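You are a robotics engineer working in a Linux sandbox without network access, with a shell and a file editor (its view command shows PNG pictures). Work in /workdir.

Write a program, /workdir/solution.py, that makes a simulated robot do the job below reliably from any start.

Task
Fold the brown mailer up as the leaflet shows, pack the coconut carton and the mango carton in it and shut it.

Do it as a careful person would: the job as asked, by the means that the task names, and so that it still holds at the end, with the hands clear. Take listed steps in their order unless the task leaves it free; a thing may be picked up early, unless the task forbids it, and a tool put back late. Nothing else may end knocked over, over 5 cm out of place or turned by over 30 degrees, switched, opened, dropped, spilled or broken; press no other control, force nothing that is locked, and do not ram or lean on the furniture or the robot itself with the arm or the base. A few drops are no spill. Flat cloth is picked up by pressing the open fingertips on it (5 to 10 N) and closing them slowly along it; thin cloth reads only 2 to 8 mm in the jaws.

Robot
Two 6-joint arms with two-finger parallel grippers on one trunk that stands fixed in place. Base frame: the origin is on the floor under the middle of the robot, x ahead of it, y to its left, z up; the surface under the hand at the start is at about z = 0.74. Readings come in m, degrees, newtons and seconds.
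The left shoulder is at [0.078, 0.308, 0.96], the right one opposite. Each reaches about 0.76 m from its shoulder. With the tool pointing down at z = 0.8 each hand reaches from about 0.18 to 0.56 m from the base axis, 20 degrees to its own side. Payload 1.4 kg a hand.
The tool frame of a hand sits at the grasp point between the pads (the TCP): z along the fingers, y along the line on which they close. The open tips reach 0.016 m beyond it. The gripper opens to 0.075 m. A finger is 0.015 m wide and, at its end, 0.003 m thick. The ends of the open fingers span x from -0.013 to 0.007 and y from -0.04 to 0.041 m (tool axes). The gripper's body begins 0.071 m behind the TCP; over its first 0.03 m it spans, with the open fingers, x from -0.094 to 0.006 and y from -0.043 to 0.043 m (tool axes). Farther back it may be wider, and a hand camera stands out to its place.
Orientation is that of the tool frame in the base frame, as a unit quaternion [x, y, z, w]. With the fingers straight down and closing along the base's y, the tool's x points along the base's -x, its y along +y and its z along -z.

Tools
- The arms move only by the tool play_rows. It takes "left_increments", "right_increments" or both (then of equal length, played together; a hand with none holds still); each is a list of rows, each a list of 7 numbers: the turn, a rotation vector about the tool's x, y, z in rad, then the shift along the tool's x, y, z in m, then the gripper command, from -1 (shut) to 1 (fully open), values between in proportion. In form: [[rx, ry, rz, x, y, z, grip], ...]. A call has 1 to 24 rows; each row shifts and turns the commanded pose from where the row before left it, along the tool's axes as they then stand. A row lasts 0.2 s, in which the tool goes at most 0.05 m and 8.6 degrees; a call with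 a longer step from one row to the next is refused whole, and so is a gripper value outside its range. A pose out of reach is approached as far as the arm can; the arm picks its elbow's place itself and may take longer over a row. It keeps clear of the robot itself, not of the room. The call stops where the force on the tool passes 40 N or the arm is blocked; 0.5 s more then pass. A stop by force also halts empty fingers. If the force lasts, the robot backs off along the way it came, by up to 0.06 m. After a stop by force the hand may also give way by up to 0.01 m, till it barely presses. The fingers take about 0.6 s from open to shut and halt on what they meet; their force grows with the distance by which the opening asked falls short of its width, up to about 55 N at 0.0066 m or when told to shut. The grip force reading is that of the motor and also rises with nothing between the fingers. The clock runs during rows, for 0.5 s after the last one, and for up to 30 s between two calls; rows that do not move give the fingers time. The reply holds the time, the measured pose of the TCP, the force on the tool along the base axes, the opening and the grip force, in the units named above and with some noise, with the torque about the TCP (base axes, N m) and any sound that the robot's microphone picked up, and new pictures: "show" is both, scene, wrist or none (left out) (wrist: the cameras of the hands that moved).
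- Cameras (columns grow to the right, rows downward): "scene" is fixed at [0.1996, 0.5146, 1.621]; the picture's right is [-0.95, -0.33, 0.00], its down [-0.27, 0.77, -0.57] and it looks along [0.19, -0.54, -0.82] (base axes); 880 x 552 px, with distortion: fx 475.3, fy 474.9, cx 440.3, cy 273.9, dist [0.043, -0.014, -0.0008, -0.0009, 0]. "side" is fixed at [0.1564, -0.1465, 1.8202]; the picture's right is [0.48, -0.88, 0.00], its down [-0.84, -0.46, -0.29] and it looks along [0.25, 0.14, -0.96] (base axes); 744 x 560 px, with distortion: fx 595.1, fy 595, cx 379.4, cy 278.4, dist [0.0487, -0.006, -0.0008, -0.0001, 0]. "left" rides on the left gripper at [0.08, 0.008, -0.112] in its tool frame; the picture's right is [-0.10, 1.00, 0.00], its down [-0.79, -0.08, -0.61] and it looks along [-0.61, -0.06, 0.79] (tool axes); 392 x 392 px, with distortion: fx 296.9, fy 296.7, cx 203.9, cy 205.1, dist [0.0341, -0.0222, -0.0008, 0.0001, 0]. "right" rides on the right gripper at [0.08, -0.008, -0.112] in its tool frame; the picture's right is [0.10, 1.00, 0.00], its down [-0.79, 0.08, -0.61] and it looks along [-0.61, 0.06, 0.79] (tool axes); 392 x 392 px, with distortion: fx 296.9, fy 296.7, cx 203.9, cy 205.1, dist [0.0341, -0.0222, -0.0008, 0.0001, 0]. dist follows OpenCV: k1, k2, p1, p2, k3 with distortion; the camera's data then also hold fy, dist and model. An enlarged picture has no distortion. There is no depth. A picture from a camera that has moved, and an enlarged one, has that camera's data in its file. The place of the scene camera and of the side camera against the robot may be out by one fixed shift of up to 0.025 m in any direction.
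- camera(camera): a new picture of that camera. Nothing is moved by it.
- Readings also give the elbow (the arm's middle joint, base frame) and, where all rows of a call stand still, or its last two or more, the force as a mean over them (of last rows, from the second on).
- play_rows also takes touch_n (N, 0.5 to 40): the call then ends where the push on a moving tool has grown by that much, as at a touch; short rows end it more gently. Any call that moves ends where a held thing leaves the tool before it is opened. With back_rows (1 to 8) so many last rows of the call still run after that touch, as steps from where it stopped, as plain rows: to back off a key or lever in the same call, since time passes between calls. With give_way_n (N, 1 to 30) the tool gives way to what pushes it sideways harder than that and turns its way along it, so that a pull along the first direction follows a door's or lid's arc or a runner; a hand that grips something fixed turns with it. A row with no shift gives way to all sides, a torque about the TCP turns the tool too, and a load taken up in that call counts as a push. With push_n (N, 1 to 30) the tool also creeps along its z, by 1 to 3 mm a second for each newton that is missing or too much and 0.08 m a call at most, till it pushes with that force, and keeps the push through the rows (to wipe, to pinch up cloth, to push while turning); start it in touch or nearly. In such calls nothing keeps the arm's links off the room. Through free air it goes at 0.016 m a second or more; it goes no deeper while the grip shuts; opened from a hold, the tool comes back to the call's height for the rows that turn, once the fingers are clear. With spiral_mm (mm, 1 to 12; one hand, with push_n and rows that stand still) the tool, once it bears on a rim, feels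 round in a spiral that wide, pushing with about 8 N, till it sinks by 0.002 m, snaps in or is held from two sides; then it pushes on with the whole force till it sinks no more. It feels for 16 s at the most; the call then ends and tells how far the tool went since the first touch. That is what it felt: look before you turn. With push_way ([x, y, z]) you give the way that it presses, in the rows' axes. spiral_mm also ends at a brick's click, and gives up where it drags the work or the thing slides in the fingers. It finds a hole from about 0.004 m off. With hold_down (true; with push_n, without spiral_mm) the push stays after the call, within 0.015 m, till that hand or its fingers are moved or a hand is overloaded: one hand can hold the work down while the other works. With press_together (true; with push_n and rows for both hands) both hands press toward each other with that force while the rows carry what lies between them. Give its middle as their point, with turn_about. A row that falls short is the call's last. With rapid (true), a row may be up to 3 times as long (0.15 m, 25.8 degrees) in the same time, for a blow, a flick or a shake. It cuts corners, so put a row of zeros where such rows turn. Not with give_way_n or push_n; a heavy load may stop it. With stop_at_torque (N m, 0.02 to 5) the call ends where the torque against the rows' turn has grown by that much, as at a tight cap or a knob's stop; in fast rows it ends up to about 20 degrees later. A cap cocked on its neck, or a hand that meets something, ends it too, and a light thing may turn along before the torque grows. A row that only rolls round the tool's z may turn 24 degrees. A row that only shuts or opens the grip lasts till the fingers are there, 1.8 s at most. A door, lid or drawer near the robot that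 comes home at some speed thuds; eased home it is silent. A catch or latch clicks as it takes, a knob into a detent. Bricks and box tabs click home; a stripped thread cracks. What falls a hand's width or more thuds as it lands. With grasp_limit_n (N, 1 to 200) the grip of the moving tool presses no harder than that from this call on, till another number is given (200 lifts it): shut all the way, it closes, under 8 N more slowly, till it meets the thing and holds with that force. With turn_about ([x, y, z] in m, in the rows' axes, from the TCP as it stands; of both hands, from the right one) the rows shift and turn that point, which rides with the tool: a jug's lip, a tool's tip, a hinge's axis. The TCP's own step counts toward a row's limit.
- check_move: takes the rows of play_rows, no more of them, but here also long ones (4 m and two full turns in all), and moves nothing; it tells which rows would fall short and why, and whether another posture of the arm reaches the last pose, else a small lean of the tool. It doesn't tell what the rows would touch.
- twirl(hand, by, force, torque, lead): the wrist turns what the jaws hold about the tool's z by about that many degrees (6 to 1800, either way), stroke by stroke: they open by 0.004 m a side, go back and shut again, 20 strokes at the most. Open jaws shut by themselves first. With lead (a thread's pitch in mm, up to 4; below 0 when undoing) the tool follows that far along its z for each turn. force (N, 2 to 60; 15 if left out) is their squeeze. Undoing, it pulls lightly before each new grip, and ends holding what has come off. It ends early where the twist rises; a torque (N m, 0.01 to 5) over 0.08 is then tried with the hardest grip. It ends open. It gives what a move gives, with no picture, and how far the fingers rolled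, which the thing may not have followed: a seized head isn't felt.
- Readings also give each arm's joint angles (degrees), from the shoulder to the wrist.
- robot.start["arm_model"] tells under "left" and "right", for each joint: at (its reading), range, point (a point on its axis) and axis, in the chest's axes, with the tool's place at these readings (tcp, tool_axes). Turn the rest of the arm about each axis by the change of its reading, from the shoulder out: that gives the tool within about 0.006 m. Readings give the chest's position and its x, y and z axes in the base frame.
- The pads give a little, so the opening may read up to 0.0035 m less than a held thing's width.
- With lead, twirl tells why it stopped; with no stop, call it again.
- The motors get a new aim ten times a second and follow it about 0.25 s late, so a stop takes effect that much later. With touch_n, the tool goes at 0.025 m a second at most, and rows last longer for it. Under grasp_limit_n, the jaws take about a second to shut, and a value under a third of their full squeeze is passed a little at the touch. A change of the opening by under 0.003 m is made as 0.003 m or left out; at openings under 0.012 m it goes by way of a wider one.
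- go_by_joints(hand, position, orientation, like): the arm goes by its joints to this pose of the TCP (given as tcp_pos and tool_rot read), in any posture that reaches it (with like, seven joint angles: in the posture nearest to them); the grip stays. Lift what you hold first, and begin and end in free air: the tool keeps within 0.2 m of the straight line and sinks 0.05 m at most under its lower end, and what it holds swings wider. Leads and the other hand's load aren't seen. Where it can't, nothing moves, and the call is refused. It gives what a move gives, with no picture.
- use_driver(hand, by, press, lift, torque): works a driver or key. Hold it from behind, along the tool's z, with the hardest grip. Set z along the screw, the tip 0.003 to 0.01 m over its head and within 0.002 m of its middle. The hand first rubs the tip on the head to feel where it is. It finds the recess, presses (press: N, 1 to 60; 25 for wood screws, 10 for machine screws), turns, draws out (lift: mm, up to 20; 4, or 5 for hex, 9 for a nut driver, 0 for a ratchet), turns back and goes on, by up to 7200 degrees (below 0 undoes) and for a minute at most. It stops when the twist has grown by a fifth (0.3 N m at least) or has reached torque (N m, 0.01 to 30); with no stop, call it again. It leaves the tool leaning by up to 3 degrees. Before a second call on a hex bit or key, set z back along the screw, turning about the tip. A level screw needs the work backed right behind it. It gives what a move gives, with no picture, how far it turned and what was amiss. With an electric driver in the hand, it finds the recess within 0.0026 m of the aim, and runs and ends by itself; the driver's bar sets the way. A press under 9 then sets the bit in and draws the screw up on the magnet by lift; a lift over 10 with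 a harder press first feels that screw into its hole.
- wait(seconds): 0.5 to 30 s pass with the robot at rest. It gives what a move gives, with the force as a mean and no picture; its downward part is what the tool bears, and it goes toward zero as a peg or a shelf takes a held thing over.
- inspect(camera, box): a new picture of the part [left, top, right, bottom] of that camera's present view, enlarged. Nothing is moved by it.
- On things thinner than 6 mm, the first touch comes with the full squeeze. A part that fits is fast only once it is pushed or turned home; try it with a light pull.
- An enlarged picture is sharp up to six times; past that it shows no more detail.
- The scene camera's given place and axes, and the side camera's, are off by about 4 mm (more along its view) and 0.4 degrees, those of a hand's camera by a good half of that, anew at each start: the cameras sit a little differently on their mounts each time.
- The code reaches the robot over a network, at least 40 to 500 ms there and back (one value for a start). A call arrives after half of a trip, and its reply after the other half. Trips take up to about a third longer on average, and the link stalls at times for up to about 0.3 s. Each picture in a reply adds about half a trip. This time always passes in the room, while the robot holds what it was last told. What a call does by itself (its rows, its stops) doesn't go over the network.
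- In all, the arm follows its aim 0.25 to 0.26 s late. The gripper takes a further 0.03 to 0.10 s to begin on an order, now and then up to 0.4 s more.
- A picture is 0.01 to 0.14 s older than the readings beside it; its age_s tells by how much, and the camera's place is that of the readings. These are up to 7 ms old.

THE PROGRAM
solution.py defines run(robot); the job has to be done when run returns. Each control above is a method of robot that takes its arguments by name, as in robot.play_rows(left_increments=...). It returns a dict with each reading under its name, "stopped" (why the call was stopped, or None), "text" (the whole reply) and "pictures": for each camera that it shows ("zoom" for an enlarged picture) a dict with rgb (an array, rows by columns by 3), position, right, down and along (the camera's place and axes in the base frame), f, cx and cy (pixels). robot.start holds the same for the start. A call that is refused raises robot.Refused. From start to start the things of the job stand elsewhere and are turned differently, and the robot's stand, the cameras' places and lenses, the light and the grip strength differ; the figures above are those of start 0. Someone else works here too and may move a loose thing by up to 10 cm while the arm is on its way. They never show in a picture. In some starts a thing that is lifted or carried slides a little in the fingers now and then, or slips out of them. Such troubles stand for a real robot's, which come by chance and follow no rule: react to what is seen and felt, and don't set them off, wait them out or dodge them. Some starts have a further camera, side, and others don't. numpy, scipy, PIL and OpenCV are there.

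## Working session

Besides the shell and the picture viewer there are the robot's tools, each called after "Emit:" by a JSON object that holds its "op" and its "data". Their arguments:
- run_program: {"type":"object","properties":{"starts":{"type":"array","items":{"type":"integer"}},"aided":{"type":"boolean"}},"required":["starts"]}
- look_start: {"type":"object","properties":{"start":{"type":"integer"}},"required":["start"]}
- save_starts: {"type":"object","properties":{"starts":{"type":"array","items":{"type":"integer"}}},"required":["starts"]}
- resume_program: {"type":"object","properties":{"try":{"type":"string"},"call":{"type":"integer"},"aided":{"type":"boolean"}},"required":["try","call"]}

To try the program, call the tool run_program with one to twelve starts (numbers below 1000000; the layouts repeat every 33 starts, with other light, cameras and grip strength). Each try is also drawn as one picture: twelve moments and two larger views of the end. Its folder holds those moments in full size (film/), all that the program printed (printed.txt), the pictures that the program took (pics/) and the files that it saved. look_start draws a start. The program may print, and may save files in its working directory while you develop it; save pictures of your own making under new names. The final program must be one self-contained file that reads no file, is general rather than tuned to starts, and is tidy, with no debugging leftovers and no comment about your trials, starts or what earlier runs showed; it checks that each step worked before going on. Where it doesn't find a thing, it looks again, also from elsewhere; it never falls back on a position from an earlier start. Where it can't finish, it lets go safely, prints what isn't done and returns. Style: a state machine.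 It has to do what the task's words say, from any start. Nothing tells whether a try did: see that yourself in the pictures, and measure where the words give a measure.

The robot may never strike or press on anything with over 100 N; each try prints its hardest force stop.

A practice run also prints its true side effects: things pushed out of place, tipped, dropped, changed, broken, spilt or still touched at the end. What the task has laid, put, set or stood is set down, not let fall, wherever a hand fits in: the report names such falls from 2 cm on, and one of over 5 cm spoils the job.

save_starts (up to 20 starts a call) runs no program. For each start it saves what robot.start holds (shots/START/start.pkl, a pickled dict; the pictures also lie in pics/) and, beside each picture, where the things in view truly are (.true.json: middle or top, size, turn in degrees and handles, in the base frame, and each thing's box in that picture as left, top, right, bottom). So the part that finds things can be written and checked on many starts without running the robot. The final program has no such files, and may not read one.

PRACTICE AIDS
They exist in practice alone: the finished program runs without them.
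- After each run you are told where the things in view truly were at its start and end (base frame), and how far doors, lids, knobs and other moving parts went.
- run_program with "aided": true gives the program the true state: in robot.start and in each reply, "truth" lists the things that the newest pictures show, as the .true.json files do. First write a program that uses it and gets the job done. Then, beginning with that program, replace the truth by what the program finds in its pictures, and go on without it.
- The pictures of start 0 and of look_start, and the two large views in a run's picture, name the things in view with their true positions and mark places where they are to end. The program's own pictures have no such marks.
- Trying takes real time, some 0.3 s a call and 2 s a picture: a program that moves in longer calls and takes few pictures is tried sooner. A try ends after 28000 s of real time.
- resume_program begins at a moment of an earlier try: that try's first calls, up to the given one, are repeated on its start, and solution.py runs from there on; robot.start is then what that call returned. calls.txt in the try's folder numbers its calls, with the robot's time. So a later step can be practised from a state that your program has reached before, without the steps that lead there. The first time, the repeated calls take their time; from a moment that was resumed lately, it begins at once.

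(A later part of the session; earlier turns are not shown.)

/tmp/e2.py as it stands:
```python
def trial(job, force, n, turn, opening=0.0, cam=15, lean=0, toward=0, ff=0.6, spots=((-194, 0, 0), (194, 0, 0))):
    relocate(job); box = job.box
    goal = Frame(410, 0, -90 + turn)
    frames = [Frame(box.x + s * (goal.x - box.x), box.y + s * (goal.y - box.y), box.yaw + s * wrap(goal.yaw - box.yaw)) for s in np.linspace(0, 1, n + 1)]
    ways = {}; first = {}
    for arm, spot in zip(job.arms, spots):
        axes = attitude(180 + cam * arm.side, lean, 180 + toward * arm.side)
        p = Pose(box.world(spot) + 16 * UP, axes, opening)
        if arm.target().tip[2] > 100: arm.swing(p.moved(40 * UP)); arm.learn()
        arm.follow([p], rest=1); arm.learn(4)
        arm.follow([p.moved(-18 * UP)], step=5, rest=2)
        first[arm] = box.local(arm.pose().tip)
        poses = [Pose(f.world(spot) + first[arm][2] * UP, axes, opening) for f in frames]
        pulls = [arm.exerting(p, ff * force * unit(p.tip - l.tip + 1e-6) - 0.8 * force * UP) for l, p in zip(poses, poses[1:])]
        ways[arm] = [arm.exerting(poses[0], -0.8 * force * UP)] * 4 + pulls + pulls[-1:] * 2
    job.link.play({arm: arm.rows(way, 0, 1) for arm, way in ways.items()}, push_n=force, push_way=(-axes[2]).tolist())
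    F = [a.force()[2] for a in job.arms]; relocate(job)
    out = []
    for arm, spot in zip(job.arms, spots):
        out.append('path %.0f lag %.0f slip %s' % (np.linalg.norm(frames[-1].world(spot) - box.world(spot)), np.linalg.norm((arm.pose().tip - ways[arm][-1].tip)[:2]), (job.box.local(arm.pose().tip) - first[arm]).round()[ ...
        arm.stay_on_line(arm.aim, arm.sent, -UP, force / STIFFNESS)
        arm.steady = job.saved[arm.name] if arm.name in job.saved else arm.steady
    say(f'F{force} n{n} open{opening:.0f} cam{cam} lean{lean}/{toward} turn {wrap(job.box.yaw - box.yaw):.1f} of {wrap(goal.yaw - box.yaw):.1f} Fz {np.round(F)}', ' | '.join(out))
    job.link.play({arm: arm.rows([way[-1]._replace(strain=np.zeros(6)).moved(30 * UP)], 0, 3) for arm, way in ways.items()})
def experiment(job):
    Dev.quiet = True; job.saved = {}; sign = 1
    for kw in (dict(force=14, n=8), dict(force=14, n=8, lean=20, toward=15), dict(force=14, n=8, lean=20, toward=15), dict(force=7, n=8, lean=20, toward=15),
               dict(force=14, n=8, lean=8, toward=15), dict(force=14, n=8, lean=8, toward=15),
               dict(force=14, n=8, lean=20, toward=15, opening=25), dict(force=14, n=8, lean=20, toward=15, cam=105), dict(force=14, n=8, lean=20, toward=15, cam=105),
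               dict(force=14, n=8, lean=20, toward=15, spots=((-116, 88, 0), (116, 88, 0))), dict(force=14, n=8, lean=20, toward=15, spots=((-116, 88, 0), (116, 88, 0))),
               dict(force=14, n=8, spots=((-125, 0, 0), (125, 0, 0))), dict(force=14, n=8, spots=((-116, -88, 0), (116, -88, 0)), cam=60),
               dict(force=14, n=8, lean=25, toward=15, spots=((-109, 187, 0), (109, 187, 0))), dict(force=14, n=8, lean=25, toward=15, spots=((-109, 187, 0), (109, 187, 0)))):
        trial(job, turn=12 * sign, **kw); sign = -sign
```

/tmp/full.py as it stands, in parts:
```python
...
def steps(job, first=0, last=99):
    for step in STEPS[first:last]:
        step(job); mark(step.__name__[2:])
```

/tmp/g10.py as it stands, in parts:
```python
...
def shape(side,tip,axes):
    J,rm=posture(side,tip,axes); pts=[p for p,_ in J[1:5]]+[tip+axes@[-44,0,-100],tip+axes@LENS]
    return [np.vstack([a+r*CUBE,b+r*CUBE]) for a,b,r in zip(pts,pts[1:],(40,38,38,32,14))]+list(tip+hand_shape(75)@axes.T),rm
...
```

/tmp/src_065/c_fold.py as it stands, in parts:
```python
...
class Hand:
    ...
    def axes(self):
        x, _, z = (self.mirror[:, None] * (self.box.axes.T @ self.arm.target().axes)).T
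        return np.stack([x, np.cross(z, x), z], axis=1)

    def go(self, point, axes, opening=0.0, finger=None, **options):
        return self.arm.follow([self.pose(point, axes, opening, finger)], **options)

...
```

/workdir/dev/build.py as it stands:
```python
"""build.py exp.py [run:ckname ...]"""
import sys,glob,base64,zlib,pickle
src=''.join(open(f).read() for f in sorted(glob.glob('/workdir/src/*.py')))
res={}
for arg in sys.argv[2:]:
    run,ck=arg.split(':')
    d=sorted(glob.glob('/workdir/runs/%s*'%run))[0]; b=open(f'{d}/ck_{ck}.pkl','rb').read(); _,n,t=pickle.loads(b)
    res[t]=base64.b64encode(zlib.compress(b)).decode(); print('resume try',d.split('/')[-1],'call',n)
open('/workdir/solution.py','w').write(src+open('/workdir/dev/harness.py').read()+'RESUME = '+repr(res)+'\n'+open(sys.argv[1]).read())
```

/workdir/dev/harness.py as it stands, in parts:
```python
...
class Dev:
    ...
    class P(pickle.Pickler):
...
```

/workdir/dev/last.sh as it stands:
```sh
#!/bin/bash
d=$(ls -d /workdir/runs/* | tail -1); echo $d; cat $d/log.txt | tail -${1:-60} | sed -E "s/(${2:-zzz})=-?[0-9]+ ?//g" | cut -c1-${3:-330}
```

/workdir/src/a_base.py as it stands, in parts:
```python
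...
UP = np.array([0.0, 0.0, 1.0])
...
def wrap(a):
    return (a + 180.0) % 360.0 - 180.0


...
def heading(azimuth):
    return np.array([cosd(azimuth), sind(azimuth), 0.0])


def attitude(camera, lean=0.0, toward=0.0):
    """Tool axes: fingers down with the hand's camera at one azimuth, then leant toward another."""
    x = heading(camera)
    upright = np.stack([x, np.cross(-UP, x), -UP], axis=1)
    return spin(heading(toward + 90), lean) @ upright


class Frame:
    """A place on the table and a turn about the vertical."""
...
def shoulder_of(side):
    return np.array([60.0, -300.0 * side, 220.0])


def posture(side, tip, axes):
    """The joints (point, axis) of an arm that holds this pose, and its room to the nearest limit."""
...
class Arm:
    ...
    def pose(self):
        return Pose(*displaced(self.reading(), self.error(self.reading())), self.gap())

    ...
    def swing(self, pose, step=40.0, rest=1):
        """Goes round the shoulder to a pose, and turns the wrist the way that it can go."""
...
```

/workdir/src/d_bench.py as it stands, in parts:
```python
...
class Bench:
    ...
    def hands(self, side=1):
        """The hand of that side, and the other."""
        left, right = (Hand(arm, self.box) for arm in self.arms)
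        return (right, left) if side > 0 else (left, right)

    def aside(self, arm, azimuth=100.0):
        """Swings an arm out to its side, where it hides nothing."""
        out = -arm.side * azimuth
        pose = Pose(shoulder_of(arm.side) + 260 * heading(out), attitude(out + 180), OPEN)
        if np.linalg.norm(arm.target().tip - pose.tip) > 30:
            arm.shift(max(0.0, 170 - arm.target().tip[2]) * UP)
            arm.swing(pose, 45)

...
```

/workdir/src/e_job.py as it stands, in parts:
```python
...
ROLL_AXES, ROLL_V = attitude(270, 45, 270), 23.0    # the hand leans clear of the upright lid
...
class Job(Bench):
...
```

Emit:
{"op": "resume_program", "data": {"try": "065_start6", "call": 214, "aided": true}}

```text
start 6: the program ran to its end; ended at 702 s after 122 calls; force stops 7, the hardest at 57 N; side effects: none; picture: runs/067_start6/film.png
truly, at the start (base frame, m): brown mailer middle [0.478, 0.199, 0.741], turned 95.0 degrees; coconut carton middle [0.647, 0.502, 0.75], turned 132.0 degrees; brown mailer inside top [0.474, 0.198, 0.743], turned 95.0 degrees; mango carton middle [0.552, -0.139, 0.75], turned -28.0 degrees; brown mailer right lid wing middle [0.295, 0.289, 0.741], turned to 0.0 degrees (shut 90.0, open 0.0); brown mailer right back ear middle [0.382, 0.306, 0.741], turned to 0.0 degrees (shut 90.0, open 0.0); brown mailer right inner wall middle [0.461, 0.392, 0.741], turned to 0.0 degrees (shut 90.0, open 0.0); brown mailer right wall top middle [0.464, 0.358, 0.741], turned to 0.0 degrees (shut 90.0, open 0.0); brown mailer right outer wall middle [0.467, 0.323, 0.741], turned to -0.0 degrees (shut 90.0, open 0.0); brown mailer tuck flap middle [0.222, 0.177, 0.741], turned to -0.0 degrees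 (shut 90.0, open 0.0); brown mailer lid middle [0.304, 0.184, 0.741], turned to -0.0 degrees (shut 90.0, open 0.0)
truly, at the end (base frame, m): brown mailer middle [0.422, -0.016, 0.742], turned -99.0 degrees; coconut carton middle [0.46, 0.496, 0.75], turned 170.0 degrees; brown mailer inside top [0.426, -0.016, 0.743], turned -99.0 degrees; mango carton middle [0.461, -0.377, 0.75], turned 0.0 degrees; brown mailer right lid wing middle [0.578, -0.148, 0.742], turned to -0.0 degrees (shut 90.0, open 0.0); brown mailer lid middle [0.595, -0.044, 0.742], turned to 0.0 degrees (shut 90.0, open 0.0); brown mailer left lid wing middle [0.612, 0.06, 0.742], turned to -0.0 degrees (shut 90.0, open 0.0); brown mailer tuck flap middle [0.676, -0.058, 0.742], turned to 0.0 degrees (shut 90.0, open 0.0); brown mailer left back ear middle [0.527, 0.084, 0.742], turned to 0.0 degrees (shut 90.0, open 0.0); brown mailer back wall middle [0.509, -0.03, 0.742], turned to -0.0 degrees (shut 90.0, open 0.0); brown mailer right back ear middle [0.489, -0.143, 0.742], turned to 0.0 degrees (shut 90.0, open 0.0); brown mailer left wall top middle [0.449, 0.142, 0.742], turned to 0.3 degrees (shut 90.0, open 0.0); brown mailer left inner wall middle [0.454, 0.176, 0.742], turned to 0.2 degrees (shut 90.0, open 0.0); brown mailer left outer wall middle [0.443, 0.108, 0.742], turned to 0.0 degrees (shut 90.0, open 0.0); brown mailer right outer wall middle [0.402, -0.139, 0.742], turned to -0.0 degrees (shut 90.0, open 0.0); brown mailer right wall top middle [0.396, -0.173, 0.742], turned to 0.2 degrees (shut 90.0, open 0.0)
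truly, parts that move: brown mailer right lid wing turns from 90 (shut) to 0 (open) degrees: 0 at the start, -0.2 to 0.1 on the way, -0 at the end; brown mailer right back ear turns from 90 (shut) to 0 (open) degrees: 0 at the start, 0 to 0.1 on the way, 0 at the end; brown mailer right inner wall turns from 90 (shut) to 0 (open) degrees: 0 at the start, 0 to 0.2 on the way, 0.1 at the end; brown mailer right wall top turns from 90 (shut) to 0 (open) degrees: 0 at the start, -0.2 to 0.2 on the way, 0.2 at the end; brown mailer right outer wall turns from 90 (shut) to 0 (open) degrees: -0 at the start, -0 to -0 on the way, -0 at the end; brown mailer tuck flap turns from 90 (shut) to 0 (open) degrees: -0 at the start, -0 to -0 on the way, 0 at the end; brown mailer lid turns from 90 (shut) to 0 (open) degrees: -0 at the start, -0 to 0.2 on the way, 0 at the end; brown mailer left inner wall turns from 90 (shut) to 0 (open) degrees: 0 at the start, 0 to 0.2 on the way, 0.2 at the end
```

```bash
cd /workdir; dev/last.sh 30 zzz 170
```

```text
/workdir/runs/067_start6
F14 n8 open0 cam15 lean20/15 turn 2.5 of 2.5 Fz [9. 0.] path 3 lag 27 slip [1. 2.] | path 15 lag 61 slip [ 2. 25.]
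#246 544s l tip -171 32 6 |e 6 -45 0 |F -0 2 4 |g 0 STOP stopped in row 7 (left hand): the force on the tool passed its limit a  [412 1 2 -80/0] 
#246 544s r tip 198 -25 6 |e 18 51 3 |F -0 -3 3 |g 0 STOP stopped in row 7 (left hand): the force on the tool passed its limit a  
F7 n8 open0 cam15 lean20/15 turn -1.6 of -23.3 Fz [4. 3.] path 79 lag 46 slip [-0. -1.] | path 77 lag 55 slip [ 1. -1.]
F14 n8 open0 cam15 lean8/15 turn 2.7 of 2.5 Fz [15. 15.] path 11 lag 20 slip [ 0. -7.] | path 6 lag 24 slip [3. 4.]
F14 n8 open0 cam15 lean8/15 turn -20.3 of -24.8 Fz [13. 12.] path 80 lag 5 slip [ 1. 22.] | path 86 lag 10 slip [ -8. -20.]
#270 583s l tip -196 -14 5 |e -13 57 2 |F -1 -4 7 |g 25 |O -1 0 11 STOP stopped in row 7 (right hand): the force on the tool passed its limit   [414 -1 2 -97/0] 
#270 583s r tip 193 10 5 |e 11 -52 1 |F -1 0 11 |g 24 |O -1 -4 7 STOP stopped in row 7 (right hand): the force on the tool passed its limit   
F14 n8 open25 cam15 lean20/15 turn 0.9 of 20.0 Fz [ 7. 11.] path 71 lag 58 slip [-0. -2.] | path 63 lag 54 slip [1. 0.]
#277 598s r tip 208 -18 4 |e 14 -18 6 |F -2 -1 5 |g 0 STOP stopped in row 6 (right hand): the force on the tool passed its limit   [415 -1 2 -97/0] 
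#278 600s l tip -192 35 17 |e 1 23 3 |F 0 -0 -0 |g 0 |O -0 -2 6 STOP stopped in row 3 (right hand): the force on the tool passed its limit   
#278 600s r tip 208 -18 4 |e 15 3 0 |F -0 -2 6 |g 0 STOP stopped in row 3 (right hand): the force on the tool passed its limit   
F14 n8 open0 cam105 lean20/15 turn 0.4 of -4.9 Fz [-0.  6.] path 13 lag 23 slip [ 3. -4.] | path 21 lag 15 slip [ 0. -3.]
#286 613s l tip -197 -28 3 |e -13 39 0 |F -0 -5 11 |g 0 |O -1 -7 13 STOP stopped in row 12 (right hand): the force on the tool passed its limit  [417 -7 2 -92/0] 
#286 613s r tip 188 87 2 |e 5 30 -15 |F -1 -7 13 |g 0 |O -0 -5 11 STOP stopped in row 12 (right hand): the force on the tool passed its limit  
F14 n8 open0 cam105 lean20/15 turn 4.5 of 18.7 Fz [11. 13.] path 68 lag 42 slip [ 1. -3.] | path 58 lag 31 slip [-7. 31.]
F14 n8 open0 cam15 lean20/15 turn -1.6 of -9.8 Fz [13. 13.] path 16 lag 31 slip [-3. 16.] | path 29 lag 10 slip [ 0. -7.]
F14 n8 open0 cam15 lean20/15 turn 9.7 of 17.2 Fz [11. 17.] path 41 lag 42 slip [-7. -4.] | path 60 lag 13 slip [-29.  29.]
F14 n8 open0 cam15 lean0/0 turn -11.2 of -18.5 Fz [12. 14.] path 45 lag 41 slip [-3. 21.] | path 36 lag 9 slip [-4. -7.]
#316 669s r tip 122 -72 18 |e 6 16 2 |F -3 1 -1 |g 0 right hand out of reach, approached as far as the arm can: row 6 (row 6: the arm would meet the other arm; short by 0
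#317 670s r tip 120 -71 17 |e 4 17 19 |F -1 2 -1 |g 0 right hand out of reach, approached as far as the arm can: row 1 (row 1: the arm would meet the other arm; short by 
#318 673s l tip -92 -78 4 |e -13 27 -0 |F 1 -1 5 |g 0 STOP stopped in row 10 (right hand): the arm was blocked (hand on something  [403 -4 2 -87/0] 
#318 673s r tip 138 -48 4 |e -4 -12 -14 |F -1 3 3 |g 0 STOP stopped in row 10 (right hand): the arm was blocked (hand on something  
F14 n8 open0 cam60 lean0/0 turn 8.1 of 17.3 Fz [5. 3.] path 41 lag 30 slip [1. 0.] | path 59 lag 14 slip [-2. -1.]
F14 n8 open0 cam15 lean25/15 turn -11.9 of -14.7 Fz [16. 15.] path 56 lag 36 slip [ 0. 10.] | path 48 lag 38 slip [  9. -10.]
#330 694s l tip -149 177 14 |e -40 -10 -2 |F 0 -1 0 |g 0 left hand out of reach, approached as far as the arm can: row 1 (row 1: the arm is stretched; short by 0.017 m an
#331 696s l tip -144 170 6 |e -35 -17 8 |F 0 3 0 |g 0 left hand out of reach, approached as far as the arm can: row 3 (row 3: the arm is stretched; short by 0.007 m and 1
#334 700s l tip -136 179 11 |e 49 60 5 |F 0 -1 1 |g 0 |O -2 3 9 left hand out of reach, approached as far as the arm can: row 1 (row 1: the arm is stretched; short by 0.0
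F14 n8 open0 cam15 lean25/15 turn 0.0 of 21.9 Fz [1. 9.] path 102 lag 75 slip [8. 6.] | path 92 lag 91 slip [ 1. -0.]
#336 702s r tip 52 202 29 |e 34 2 -7 |F -0 -1 1 |g 0 right hand out of reach, approached as far as the arm can: row 3 (row 3: the arm can't take that pose from this postu
```

```bash
cd /workdir; python - <<'E'
s=open('/tmp/e2.py').read()
s=s.replace(", push_way=(-axes[2]).tolist())",")")
s=s.replace("goal = Frame(410, 0, -90 + turn)","goal = Frame(365 + turn * 2, 0, -90)")
s=s.replace("turn {wrap(job.box.yaw - box.yaw):.1f} of {wrap(goal.yaw - box.yaw):.1f}","{[p[:2] for p in spots]} x {job.box.x - box.x:.0f} of {goal.x - box.x:.0f} yaw {wrap(job.box.yaw - box.yaw):.1f} of {wrap(goal.yaw - box.yaw):.1f}")
s=s.replace("        first[arm] = box","        job.saved.setdefault(arm.name, arm.steady.copy()); first[arm] = box")
a=s.index("    for kw in ("); b=s.index("        trial(job, turn=12")
s=s[:a]+'''    sign = -1
    for kw in [dict(force=10, n=8, cam=0, spots=((-u, v, 0), (u, v, 0))) for u, v in ((194, 0), (194, 0), (72, 0), (72, 0), (72, 88), (72, 88), (72, -35), (72, -35), (125, 35), (125, 35), (205, 30), (205, 30))] + \\
              [dict(force=10, n=8, cam=0, lean=7, toward=0, spots=((-u, v, 0), (u, v, 0))) for u, v in ((194, 0), (194, 0), (116, 88), (116, 88))]:
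'''+s[b:]
open('/tmp/e2.py','w').write(s)
E
python dev/build.py /tmp/e2.py 065_start6:canon
```

```text
resume try 065_start6 call 214
```

Emit:
{"op": "resume_program", "data": {"try": "065_start6", "call": 214, "aided": true}}

```text
start 6: the program ran to its end; ended at 706 s after 130 calls; force stops 1, the hardest at 40 N; side effects: none; picture: runs/068_start6/film.png
truly, at the start (base frame, m): brown mailer middle [0.478, 0.199, 0.741], turned 95.0 degrees; coconut carton middle [0.647, 0.502, 0.75], turned 132.0 degrees; brown mailer inside top [0.474, 0.198, 0.743], turned 95.0 degrees; mango carton middle [0.552, -0.139, 0.75], turned -28.0 degrees; brown mailer right lid wing middle [0.295, 0.289, 0.741], turned to 0.0 degrees (shut 90.0, open 0.0); brown mailer right back ear middle [0.382, 0.306, 0.741], turned to 0.0 degrees (shut 90.0, open 0.0); brown mailer right inner wall middle [0.461, 0.392, 0.741], turned to 0.0 degrees (shut 90.0, open 0.0); brown mailer right wall top middle [0.464, 0.358, 0.741], turned to 0.0 degrees (shut 90.0, open 0.0); brown mailer right outer wall middle [0.467, 0.323, 0.741], turned to -0.0 degrees (shut 90.0, open 0.0); brown mailer tuck flap middle [0.222, 0.177, 0.741], turned to -0.0 degrees (shut 90.0, open 0.0); brown mailer lid middle [0.304, 0.184, 0.741], turned to -0.0 degrees (shut 90.0, open 0.0)
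truly, at the end (base frame, m): brown mailer middle [0.393, 0.001, 0.742], turned -91.0 degrees; coconut carton middle [0.46, 0.496, 0.75], turned 170.0 degrees; brown mailer inside top [0.397, 0.001, 0.743], turned -91.0 degrees; mango carton middle [0.461, -0.377, 0.75], turned 0.0 degrees; brown mailer right back ear middle [0.477, -0.115, 0.742], turned to 0.0 degrees (shut 90.0, open 0.0); brown mailer left back ear middle [0.481, 0.115, 0.742], turned to 0.0 degrees (shut 90.0, open 0.0); brown mailer right lid wing middle [0.566, -0.107, 0.742], turned to 0.1 degrees (shut 90.0, open 0.0); brown mailer left lid wing middle [0.569, 0.103, 0.742], turned to 0.1 degrees (shut 90.0, open 0.0); brown mailer right outer wall middle [0.391, -0.124, 0.742], turned to 0.0 degrees (shut 90.0, open 0.0); brown mailer left outer wall middle [0.395, 0.126, 0.742], turned to 0.0 degrees (shut 90.0, open 0.0); brown mailer right wall top middle [0.39, -0.159, 0.742], turned to -0.0 degrees (shut 90.0, open 0.0); brown mailer left wall top middle [0.396, 0.161, 0.742], turned to -0.0 degrees (shut 90.0, open 0.0); brown mailer back wall middle [0.481, 0.0, 0.742], turned to -0.0 degrees (shut 90.0, open 0.0); brown mailer right inner wall middle [0.389, -0.193, 0.742], turned to 0.0 degrees (shut 90.0, open 0.0); brown mailer left inner wall middle [0.396, 0.195, 0.742], turned to 0.0 degrees (shut 90.0, open 0.0); brown mailer lid middle [0.567, -0.002, 0.742], turned to 0.0 degrees (shut 90.0, open 0.0)
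truly, parts that move: brown mailer right lid wing turns from 90 (shut) to 0 (open) degrees: 0 at the start, 0 to 0.1 on the way, 0.1 at the end; brown mailer right back ear turns from 90 (shut) to 0 (open) degrees: 0 at the start, 0 to 0.9 on the way, 0 at the end; brown mailer right inner wall turns from 90 (shut) to 0 (open) degrees: 0 at the start, 0 to 0.1 on the way, 0 at the end; brown mailer right wall top turns from 90 (shut) to 0 (open) degrees: 0 at the start, -0.1 to 0.1 on the way, -0 at the end; brown mailer right outer wall turns from 90 (shut) to 0 (open) degrees: -0 at the start, -0 to 0.1 on the way, 0 at the end; brown mailer tuck flap turns from 90 (shut) to 0 (open) degrees: -0 at the start, -0 to -0 on the way, 0 at the end; brown mailer lid turns from 90 (shut) to 0 (open) degrees: -0 at the start, -0 to -0 on the way, 0 at the end; brown mailer left inner wall turns from 90 (shut) to 0 (open) degrees: 0 at the start, 0 to 0.1 on the way, 0 at the end
```

```bash
cd /workdir; dev/last.sh 30 zzz 190
```

```text
/workdir/runs/068_start6
F10 n8 open0 cam0 lean0/0 [(-72, 0), (72, 0)] x -42 of -48 yaw 0.9 of 0.3 Fz [10. 13.] path 48 lag 4 slip [ 2. -7.] | path 48 lag 6 slip [ -0. -13.]
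#240 535s l tip -74 -17 12 |e -3 -12 -20 |F -0 -0 1 |g 0 STOP stopped in row 3 (left hand): the arm was blocked (arm near the other arm); the commanded pose is now the measured one  [346 1 2
#240 535s r tip 74 -14 12 |e 1 -7 -28 |F 0 -0 1 |g 0 STOP stopped in row 3 (left hand): the arm was blocked (arm near the other   
#243 538s l tip -73 -15 11 |e -1 -15 13 |F 0 -1 1 |g 0 left hand out of reach, approached as far as the arm can: row 1 (row 1: the arm would meet the other arm; short by 0.004 m and 0.0 degr
#245 540s r tip 70 1 11 |e -2 1 13 |F -0 0 0 |g 0 right hand out of reach, approached as far as the arm can: row 2 (row 2: the arm would meet the other arm; short by 0.004 m and 0.0 degrees)
F10 n8 open0 cam0 lean0/0 [(-72, 0), (72, 0)] x 42 of 43 yaw -1.9 of -0.4 Fz [10. 10.] path 44 lag 6 slip [-3. 18.] | path 42 lag 9 slip [7. 9.]
#248 546s l tip -71 14 9 |e 1 15 -31 |F -0 0 1 |g 0 STOP stopped in row 3 (left hand): the arm was blocked (arm near the other   [390 0 2 -91/0] 
#248 546s r tip 74 20 8 |e 3 17 -32 |F -0 1 1 |g 0 STOP stopped in row 3 (left hand): the arm was blocked (arm near the other   
#250 548s l tip -71 13 9 |e 1 -75 -7 |F -1 -1 1 |g 0 left hand out of reach, approached as far as the arm can: row 1 (row 1: the arm would meet the other arm; short by 0.025 m and 2.0 degree
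#251 549s l tip -71 13 9 |e 1 -75 11 |F -2 -1 2 |g 0 left hand out of reach, approached as far as the arm can: row 1 (row 1: the arm would meet the other arm; short by 0.003 m and 0.0 degree
F10 n8 open0 cam0 lean0/0 [(-72, 88), (72, 88)] x -28 of -49 yaw -7.9 of 1.5 Fz [12. 11.] path 51 lag 5 slip [ 7. 46.] | path 47 lag 8 slip [  0. -11.]
#258 561s l tip -64 70 35 |e 8 -18 19 |F -1 -3 0 |g 0 left hand out of reach, approached as far as the arm can: row 1 (row 1: the arm would meet the other arm; short by 0.009 m and 0.0 degre
#259 562s l tip -65 70 35 |e 7 -18 37 |F -1 -4 0 |g 0 left hand out of reach, approached as far as the arm can: row 1 (row 1: the arm would meet the other arm; short by 0.006 m and 0.0 degre
F10 n8 open0 cam0 lean0/0 [(-72, 88), (72, 88)] x 20 of 28 yaw 8.9 of 9.3 Fz [10. 11.] path 18 lag 20 slip [-16.  44.] | path 41 lag 7 slip [ 2. 10.]
#268 577s r tip 73 -24 9 |e 1 11 -7 |F -2 1 -1 |g 0 |O -3 0 14 right hand out of reach, approached as far as the arm can: row 5 (row 5: the arm would meet the other arm; short by 0.009 m and
#269 578s r tip 71 -22 9 |e -1 13 11 |F -0 2 -1 |g 0 |O -1 1 14 right hand out of reach, approached as far as the arm can: row 1 (row 1: the arm would meet the other arm; short by 0.005 m an
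F10 n8 open0 cam0 lean0/0 [(-72, -35), (72, -35)] x -46 of -44 yaw -0.0 of -0.4 Fz [15.  6.] path 44 lag 8 slip [-2. -7.] | path 45 lag 6 slip [ -1. -17.]
#272 584s l tip -73 -40 4 |e -2 -8 -28 |F -0 -0 0 |g 0 STOP stopped in row 2 (left hand): the force on the tool passed its limit a  [338 1 2 -90/0] 
#272 584s r tip 72 -40 5 |e -1 -6 -34 |F 1 -0 1 |g 0 STOP stopped in row 2 (left hand): the force on the tool passed its limit a  
#275 587s l tip -74 -38 14 |e -2 -3 16 |F -1 0 -2 |g 0 left hand out of reach, approached as far as the arm can: row 1 (row 1: the arm would meet the other arm; short by 0.007 m and 1.0 degr
#277 589s r tip 71 -38 4 |e -1 -3 6 |F 1 -1 1 |g 0 right hand out of reach, approached as far as the arm can: row 1 (row 1: the arm would meet the other arm; short by 0.007 m and 1.0 degrees
F10 n8 open0 cam0 lean0/0 [(-72, -35), (72, -35)] x 45 of 51 yaw 1.3 of -0.3 Fz [ 8. 12.] path 51 lag 10 slip [-4. 20.] | path 51 lag 8 slip [ 5. 14.]
F10 n8 open0 cam0 lean0/0 [(-125, 35), (125, 35)] x -45 of -44 yaw -1.0 of -1.6 Fz [12. 10.] path 40 lag 7 slip [ 1. -3.] | path 48 lag 5 slip [-0. -6.]
F10 n8 open0 cam0 lean0/0 [(-125, 35), (125, 35)] x 54 of 50 yaw -0.6 of -0.4 Fz [10. 10.] path 51 lag 11 slip [-2.  6.] | path 49 lag 10 slip [2. 4.]
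F10 n8 open0 cam0 lean0/0 [(-205, 30), (205, 30)] x -49 of -54 yaw 0.1 of 0.0 Fz [12. 10.] path 54 lag 5 slip [ 0. -9.] | path 54 lag 4 slip [ -1. -10.]
F10 n8 open0 cam0 lean0/0 [(-205, 30), (205, 30)] x 39 of 43 yaw -0.7 of -0.3 Fz [10. 10.] path 44 lag 10 slip [-3. 11.] | path 42 lag 7 slip [ 2. 10.]
F10 n8 open0 cam0 lean7/0 [(-194, 0), (194, 0)] x -25 of -45 yaw 0.1 of 0.6 Fz [12. 12.] path 47 lag 12 slip [  3. -10.] | path 43 lag 8 slip [ -1. -11.]
F10 n8 open0 cam0 lean7/0 [(-194, 0), (194, 0)] x 34 of 31 yaw 0.1 of 0.3 Fz [8. 8.] path 30 lag 12 slip [-0.  8.] | path 32 lag 11 slip [-0.  9.]
F10 n8 open0 cam0 lean7/0 [(-116, 88), (116, 88)] x -38 of -52 yaw -0.4 of 0.1 Fz [13. 12.] path 52 lag 13 slip [ 1. -7.] | path 52 lag 5 slip [-2. -8.]
F10 n8 open0 cam0 lean7/0 [(-116, 88), (116, 88)] x 40 of 37 yaw -0.7 of 0.3 Fz [ 9. 10.] path 36 lag 16 slip [-3.  7.] | path 38 lag 9 slip [0. 8.]
```

```bash
cd /workdir; python - <<'E'
import cv2,glob,numpy as np,pickle,sys
a=cv2.imread(sorted(glob.glob('runs/065_start28/pics/*scene.png'))[-1])[170:300,300:460]
b=cv2.imread('runs/065_start28/film/'+sorted(__import__('os').listdir('runs/065_start28/film'))[-1])
print(b.shape,sorted(__import__('os').listdir('runs/065_start28/film')))
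a=cv2.resize(a,None,fx=4,fy=4,interpolation=cv2.INTER_CUBIC); b=cv2.resize(b,(int(b.shape[1]*520/b.shape[0]),520))
cv2.imwrite('/tmp/a.png',(255*(np.hstack([a,b])/255.)**0.75).astype(np.uint8))
j=pickle.loads(open('runs/065_start28/ck_survey.pkl','rb').read())[0]; P=j['table']['stand'].data
print([(y,P[np.abs(P[:,1]-y)<6][:,0].min()) for y in range(-250,251,50)])
for f in 'a_base','b_see': exec(open(f'/workdir/src/{f}.py').read())
for lean in 0,7:
  for z in 0,60:
    for az in (0,25,45):
        print(lean,z,az,max(r for r in range(300,600,2) if posture(1,shoulder_of(1)*[1,1,0]+r*heading(az)+z*UP,attitude(185,lean,az+180))[1]>6),end=' | ')
    print()
E
cat /tmp/full.py > /tmp/e9.py; cat >> /tmp/e9.py <<'E'
def experiment(job):
    for a in job.arms: job.aside(a)
    job.link.clicks = 5; job.link.__class__.clicks = 0
    Job.seat_side = lambda s, side: s.hands(side)[0].go([90, 23, 18], ROLL_AXES, 9)
    job.hands(1)[0].arm.swing(job.hands(1)[0].pose([150, -20, 150], attitude(270))); job.hands(-1)[0].arm.swing(job.hands(-1)[0].pose([150, -20, 150], attitude(270)))
    steps(job)
E
python dev/build.py /tmp/e9.py; python dev/dry.py 338 | cut -c1-150
```

```text
(400, 640, 3) ['00_0s.png', '01_35s.png', '02_69s.png', '03_118s.png', '04_173s.png', '05_227s.png', '06_297s.png', '07_389s.png', '08_495s.png', '09_579s.png', '10_625s.png', '11_692s.png']
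[(-250, np.float64(845.0)), (-200, np.float64(845.0)), (-150, np.float64(755.0)), (-100, np.float64(660.0)), (-50, np.float64(630.0)), (0, np.float64(625.0)), (50, np.float64(625.0)), (100, np.float64(625.0)), (150, np.float64(625.0)), (200, np.float64(620.0)), (250, np.float64(620.0))]
0 0 0 478 | 0 0 25 480 | 0 0 45 488 | 
0 60 0 470 | 0 60 25 472 | 0 60 45 480 | 
7 0 0 510 | 7 0 25 512 | 7 0 45 518 | 
7 60 0 500 | 7 60 25 504 | 7 60 45 510 | 
call 12 ['r'] {'SLAB': (0, ('cam', 'slab'))}
call 13 ['r'] {'SLAB': (3, ('cam', 'slab'))}
call 14 ['r'] {'SLAB': (0, ('cam', 'slab'))}
call 15 ['r'] {'SLAB': (0, ('cam', 'slab'))}
call 16 ['r'] {'SLAB': (0, ('cam', 'slab'))}
call 17 ['r'] {'SLAB': (0, ('cam', 'slab'))}
call 18 ['r'] {'SLAB': (0, ('cam', 'slab'))}
call 19 ['r'] {'SLAB': (0, ('cam', 'slab'))}
call 20 ['r'] {'SLAB': (0, ('cam', 'slab'))}
call 27 ['r'] {'SLAB': (0, ('cam', 'slab'))}
call 28 ['r'] {'SLAB': (7, ('cam', 'slab'))}
call 31 ['r'] {'SLAB': (8, ('f+1_4', 'slab'))}
call 32 ['r'] {'SLAB': (0, ('body', 'slab'))}
call 33 ['r'] {'SLAB': (0, ('body', 'slab'))}
call 34 ['r'] {'SLAB': (0, ('body', 'slab'))}
-- front
call 50 ['r'] {'SLAB': (0, ('cam', 'slab'))}
call 51 ['r'] {'SLAB': (0, ('cam', 'slab'))}
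call 52 ['r'] {'SLAB': (8, ('cam', 'slab'))}
call 78 ['r'] {'TABLE': (1, 'f-1_1')}
call 79 ['r'] {'TABLE': (3, 'f-1_1')}
-- right
call 93 ['r'] {'SLAB': (3, ('cam', 'slab'))}
call 94 ['r'] {'SLAB': (3, ('cam', 'slab'))}
call 95 ['r'] {'SLAB': (3, ('cam', 'slab'))}
call 98 ['l'] {'HANDS': (5, ('f-1_4', 'j5'))}
call 100 ['l'] {'SLAB': (0, ('cam', 'slab'))}
call 101 ['l'] {'SLAB': (0, ('cam', 'slab'))}
call 102 ['l'] {'SLAB': (8, ('cam', 'slab'))}
call 109 ['l'] {'HANDS': (10, ('f-1_4', 'j5'))}
call 111 ['l'] {'HANDS': (5, ('f-1_4', 'j5'))}
call 121 ['l'] {'HANDS': (0, ('f-1_4', 'j5'))}
-- left
call 123 ['l'] {'HANDS': (1, ('f-1_5', 'j5'))}
call 147 ['r'] {'SLAB': (7, ('cam', 'slab'))}
-- back
-- rollR
call 171 ['l'] {'SLAB': (0, ('cam', 'slab'))}
call 172 ['l'] {'SLAB': (6, ('cam', 'slab'))}
call 179 ['l'] {'TABLE': (1, 'f+1_1')}
call 180 ['l'] {'TABLE': (3, 'f+1_1')}
call 198 ['l'] {'HANDS': (9, ('j5', 'j5'))}
call 199 ['l'] {'HANDS': (2, ('j5', 'j5'))}
call 200 ['l'] {'HANDS': (2, ('j5', 'j5'))}
call 201 ['l'] {'HANDS': (3, ('j5', 'j5'))}
call 202 ['l'] {'HANDS': (12, ('j5', 'j5'))}
call 203 ['r'] {'HANDS': (12, ('j5', 'j5'))}
call 204 ['r'] {'HANDS': (12, ('j5', 'j5'))}
call 205 ['r'] {'SLAB': (0, ('cam', 'slab'))}
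call 208 ['l'] {'SLAB': (0, ('cam', 'slab')), 'HANDS': (0, ('j5', 'j5'))}
call 209 ['r'] {'SLAB': (0, ('cam', 'slab'))}
call 210 ['l'] {'SLAB': (12, ('cam', 'slab'))}
-- rollL
-- pack
call 261 ['r'] {'ROOM': (2, array([ 48.,  31., 151., -86.,  75., -84.]))}
-- wings
-- shut
calls 309 time 712
```

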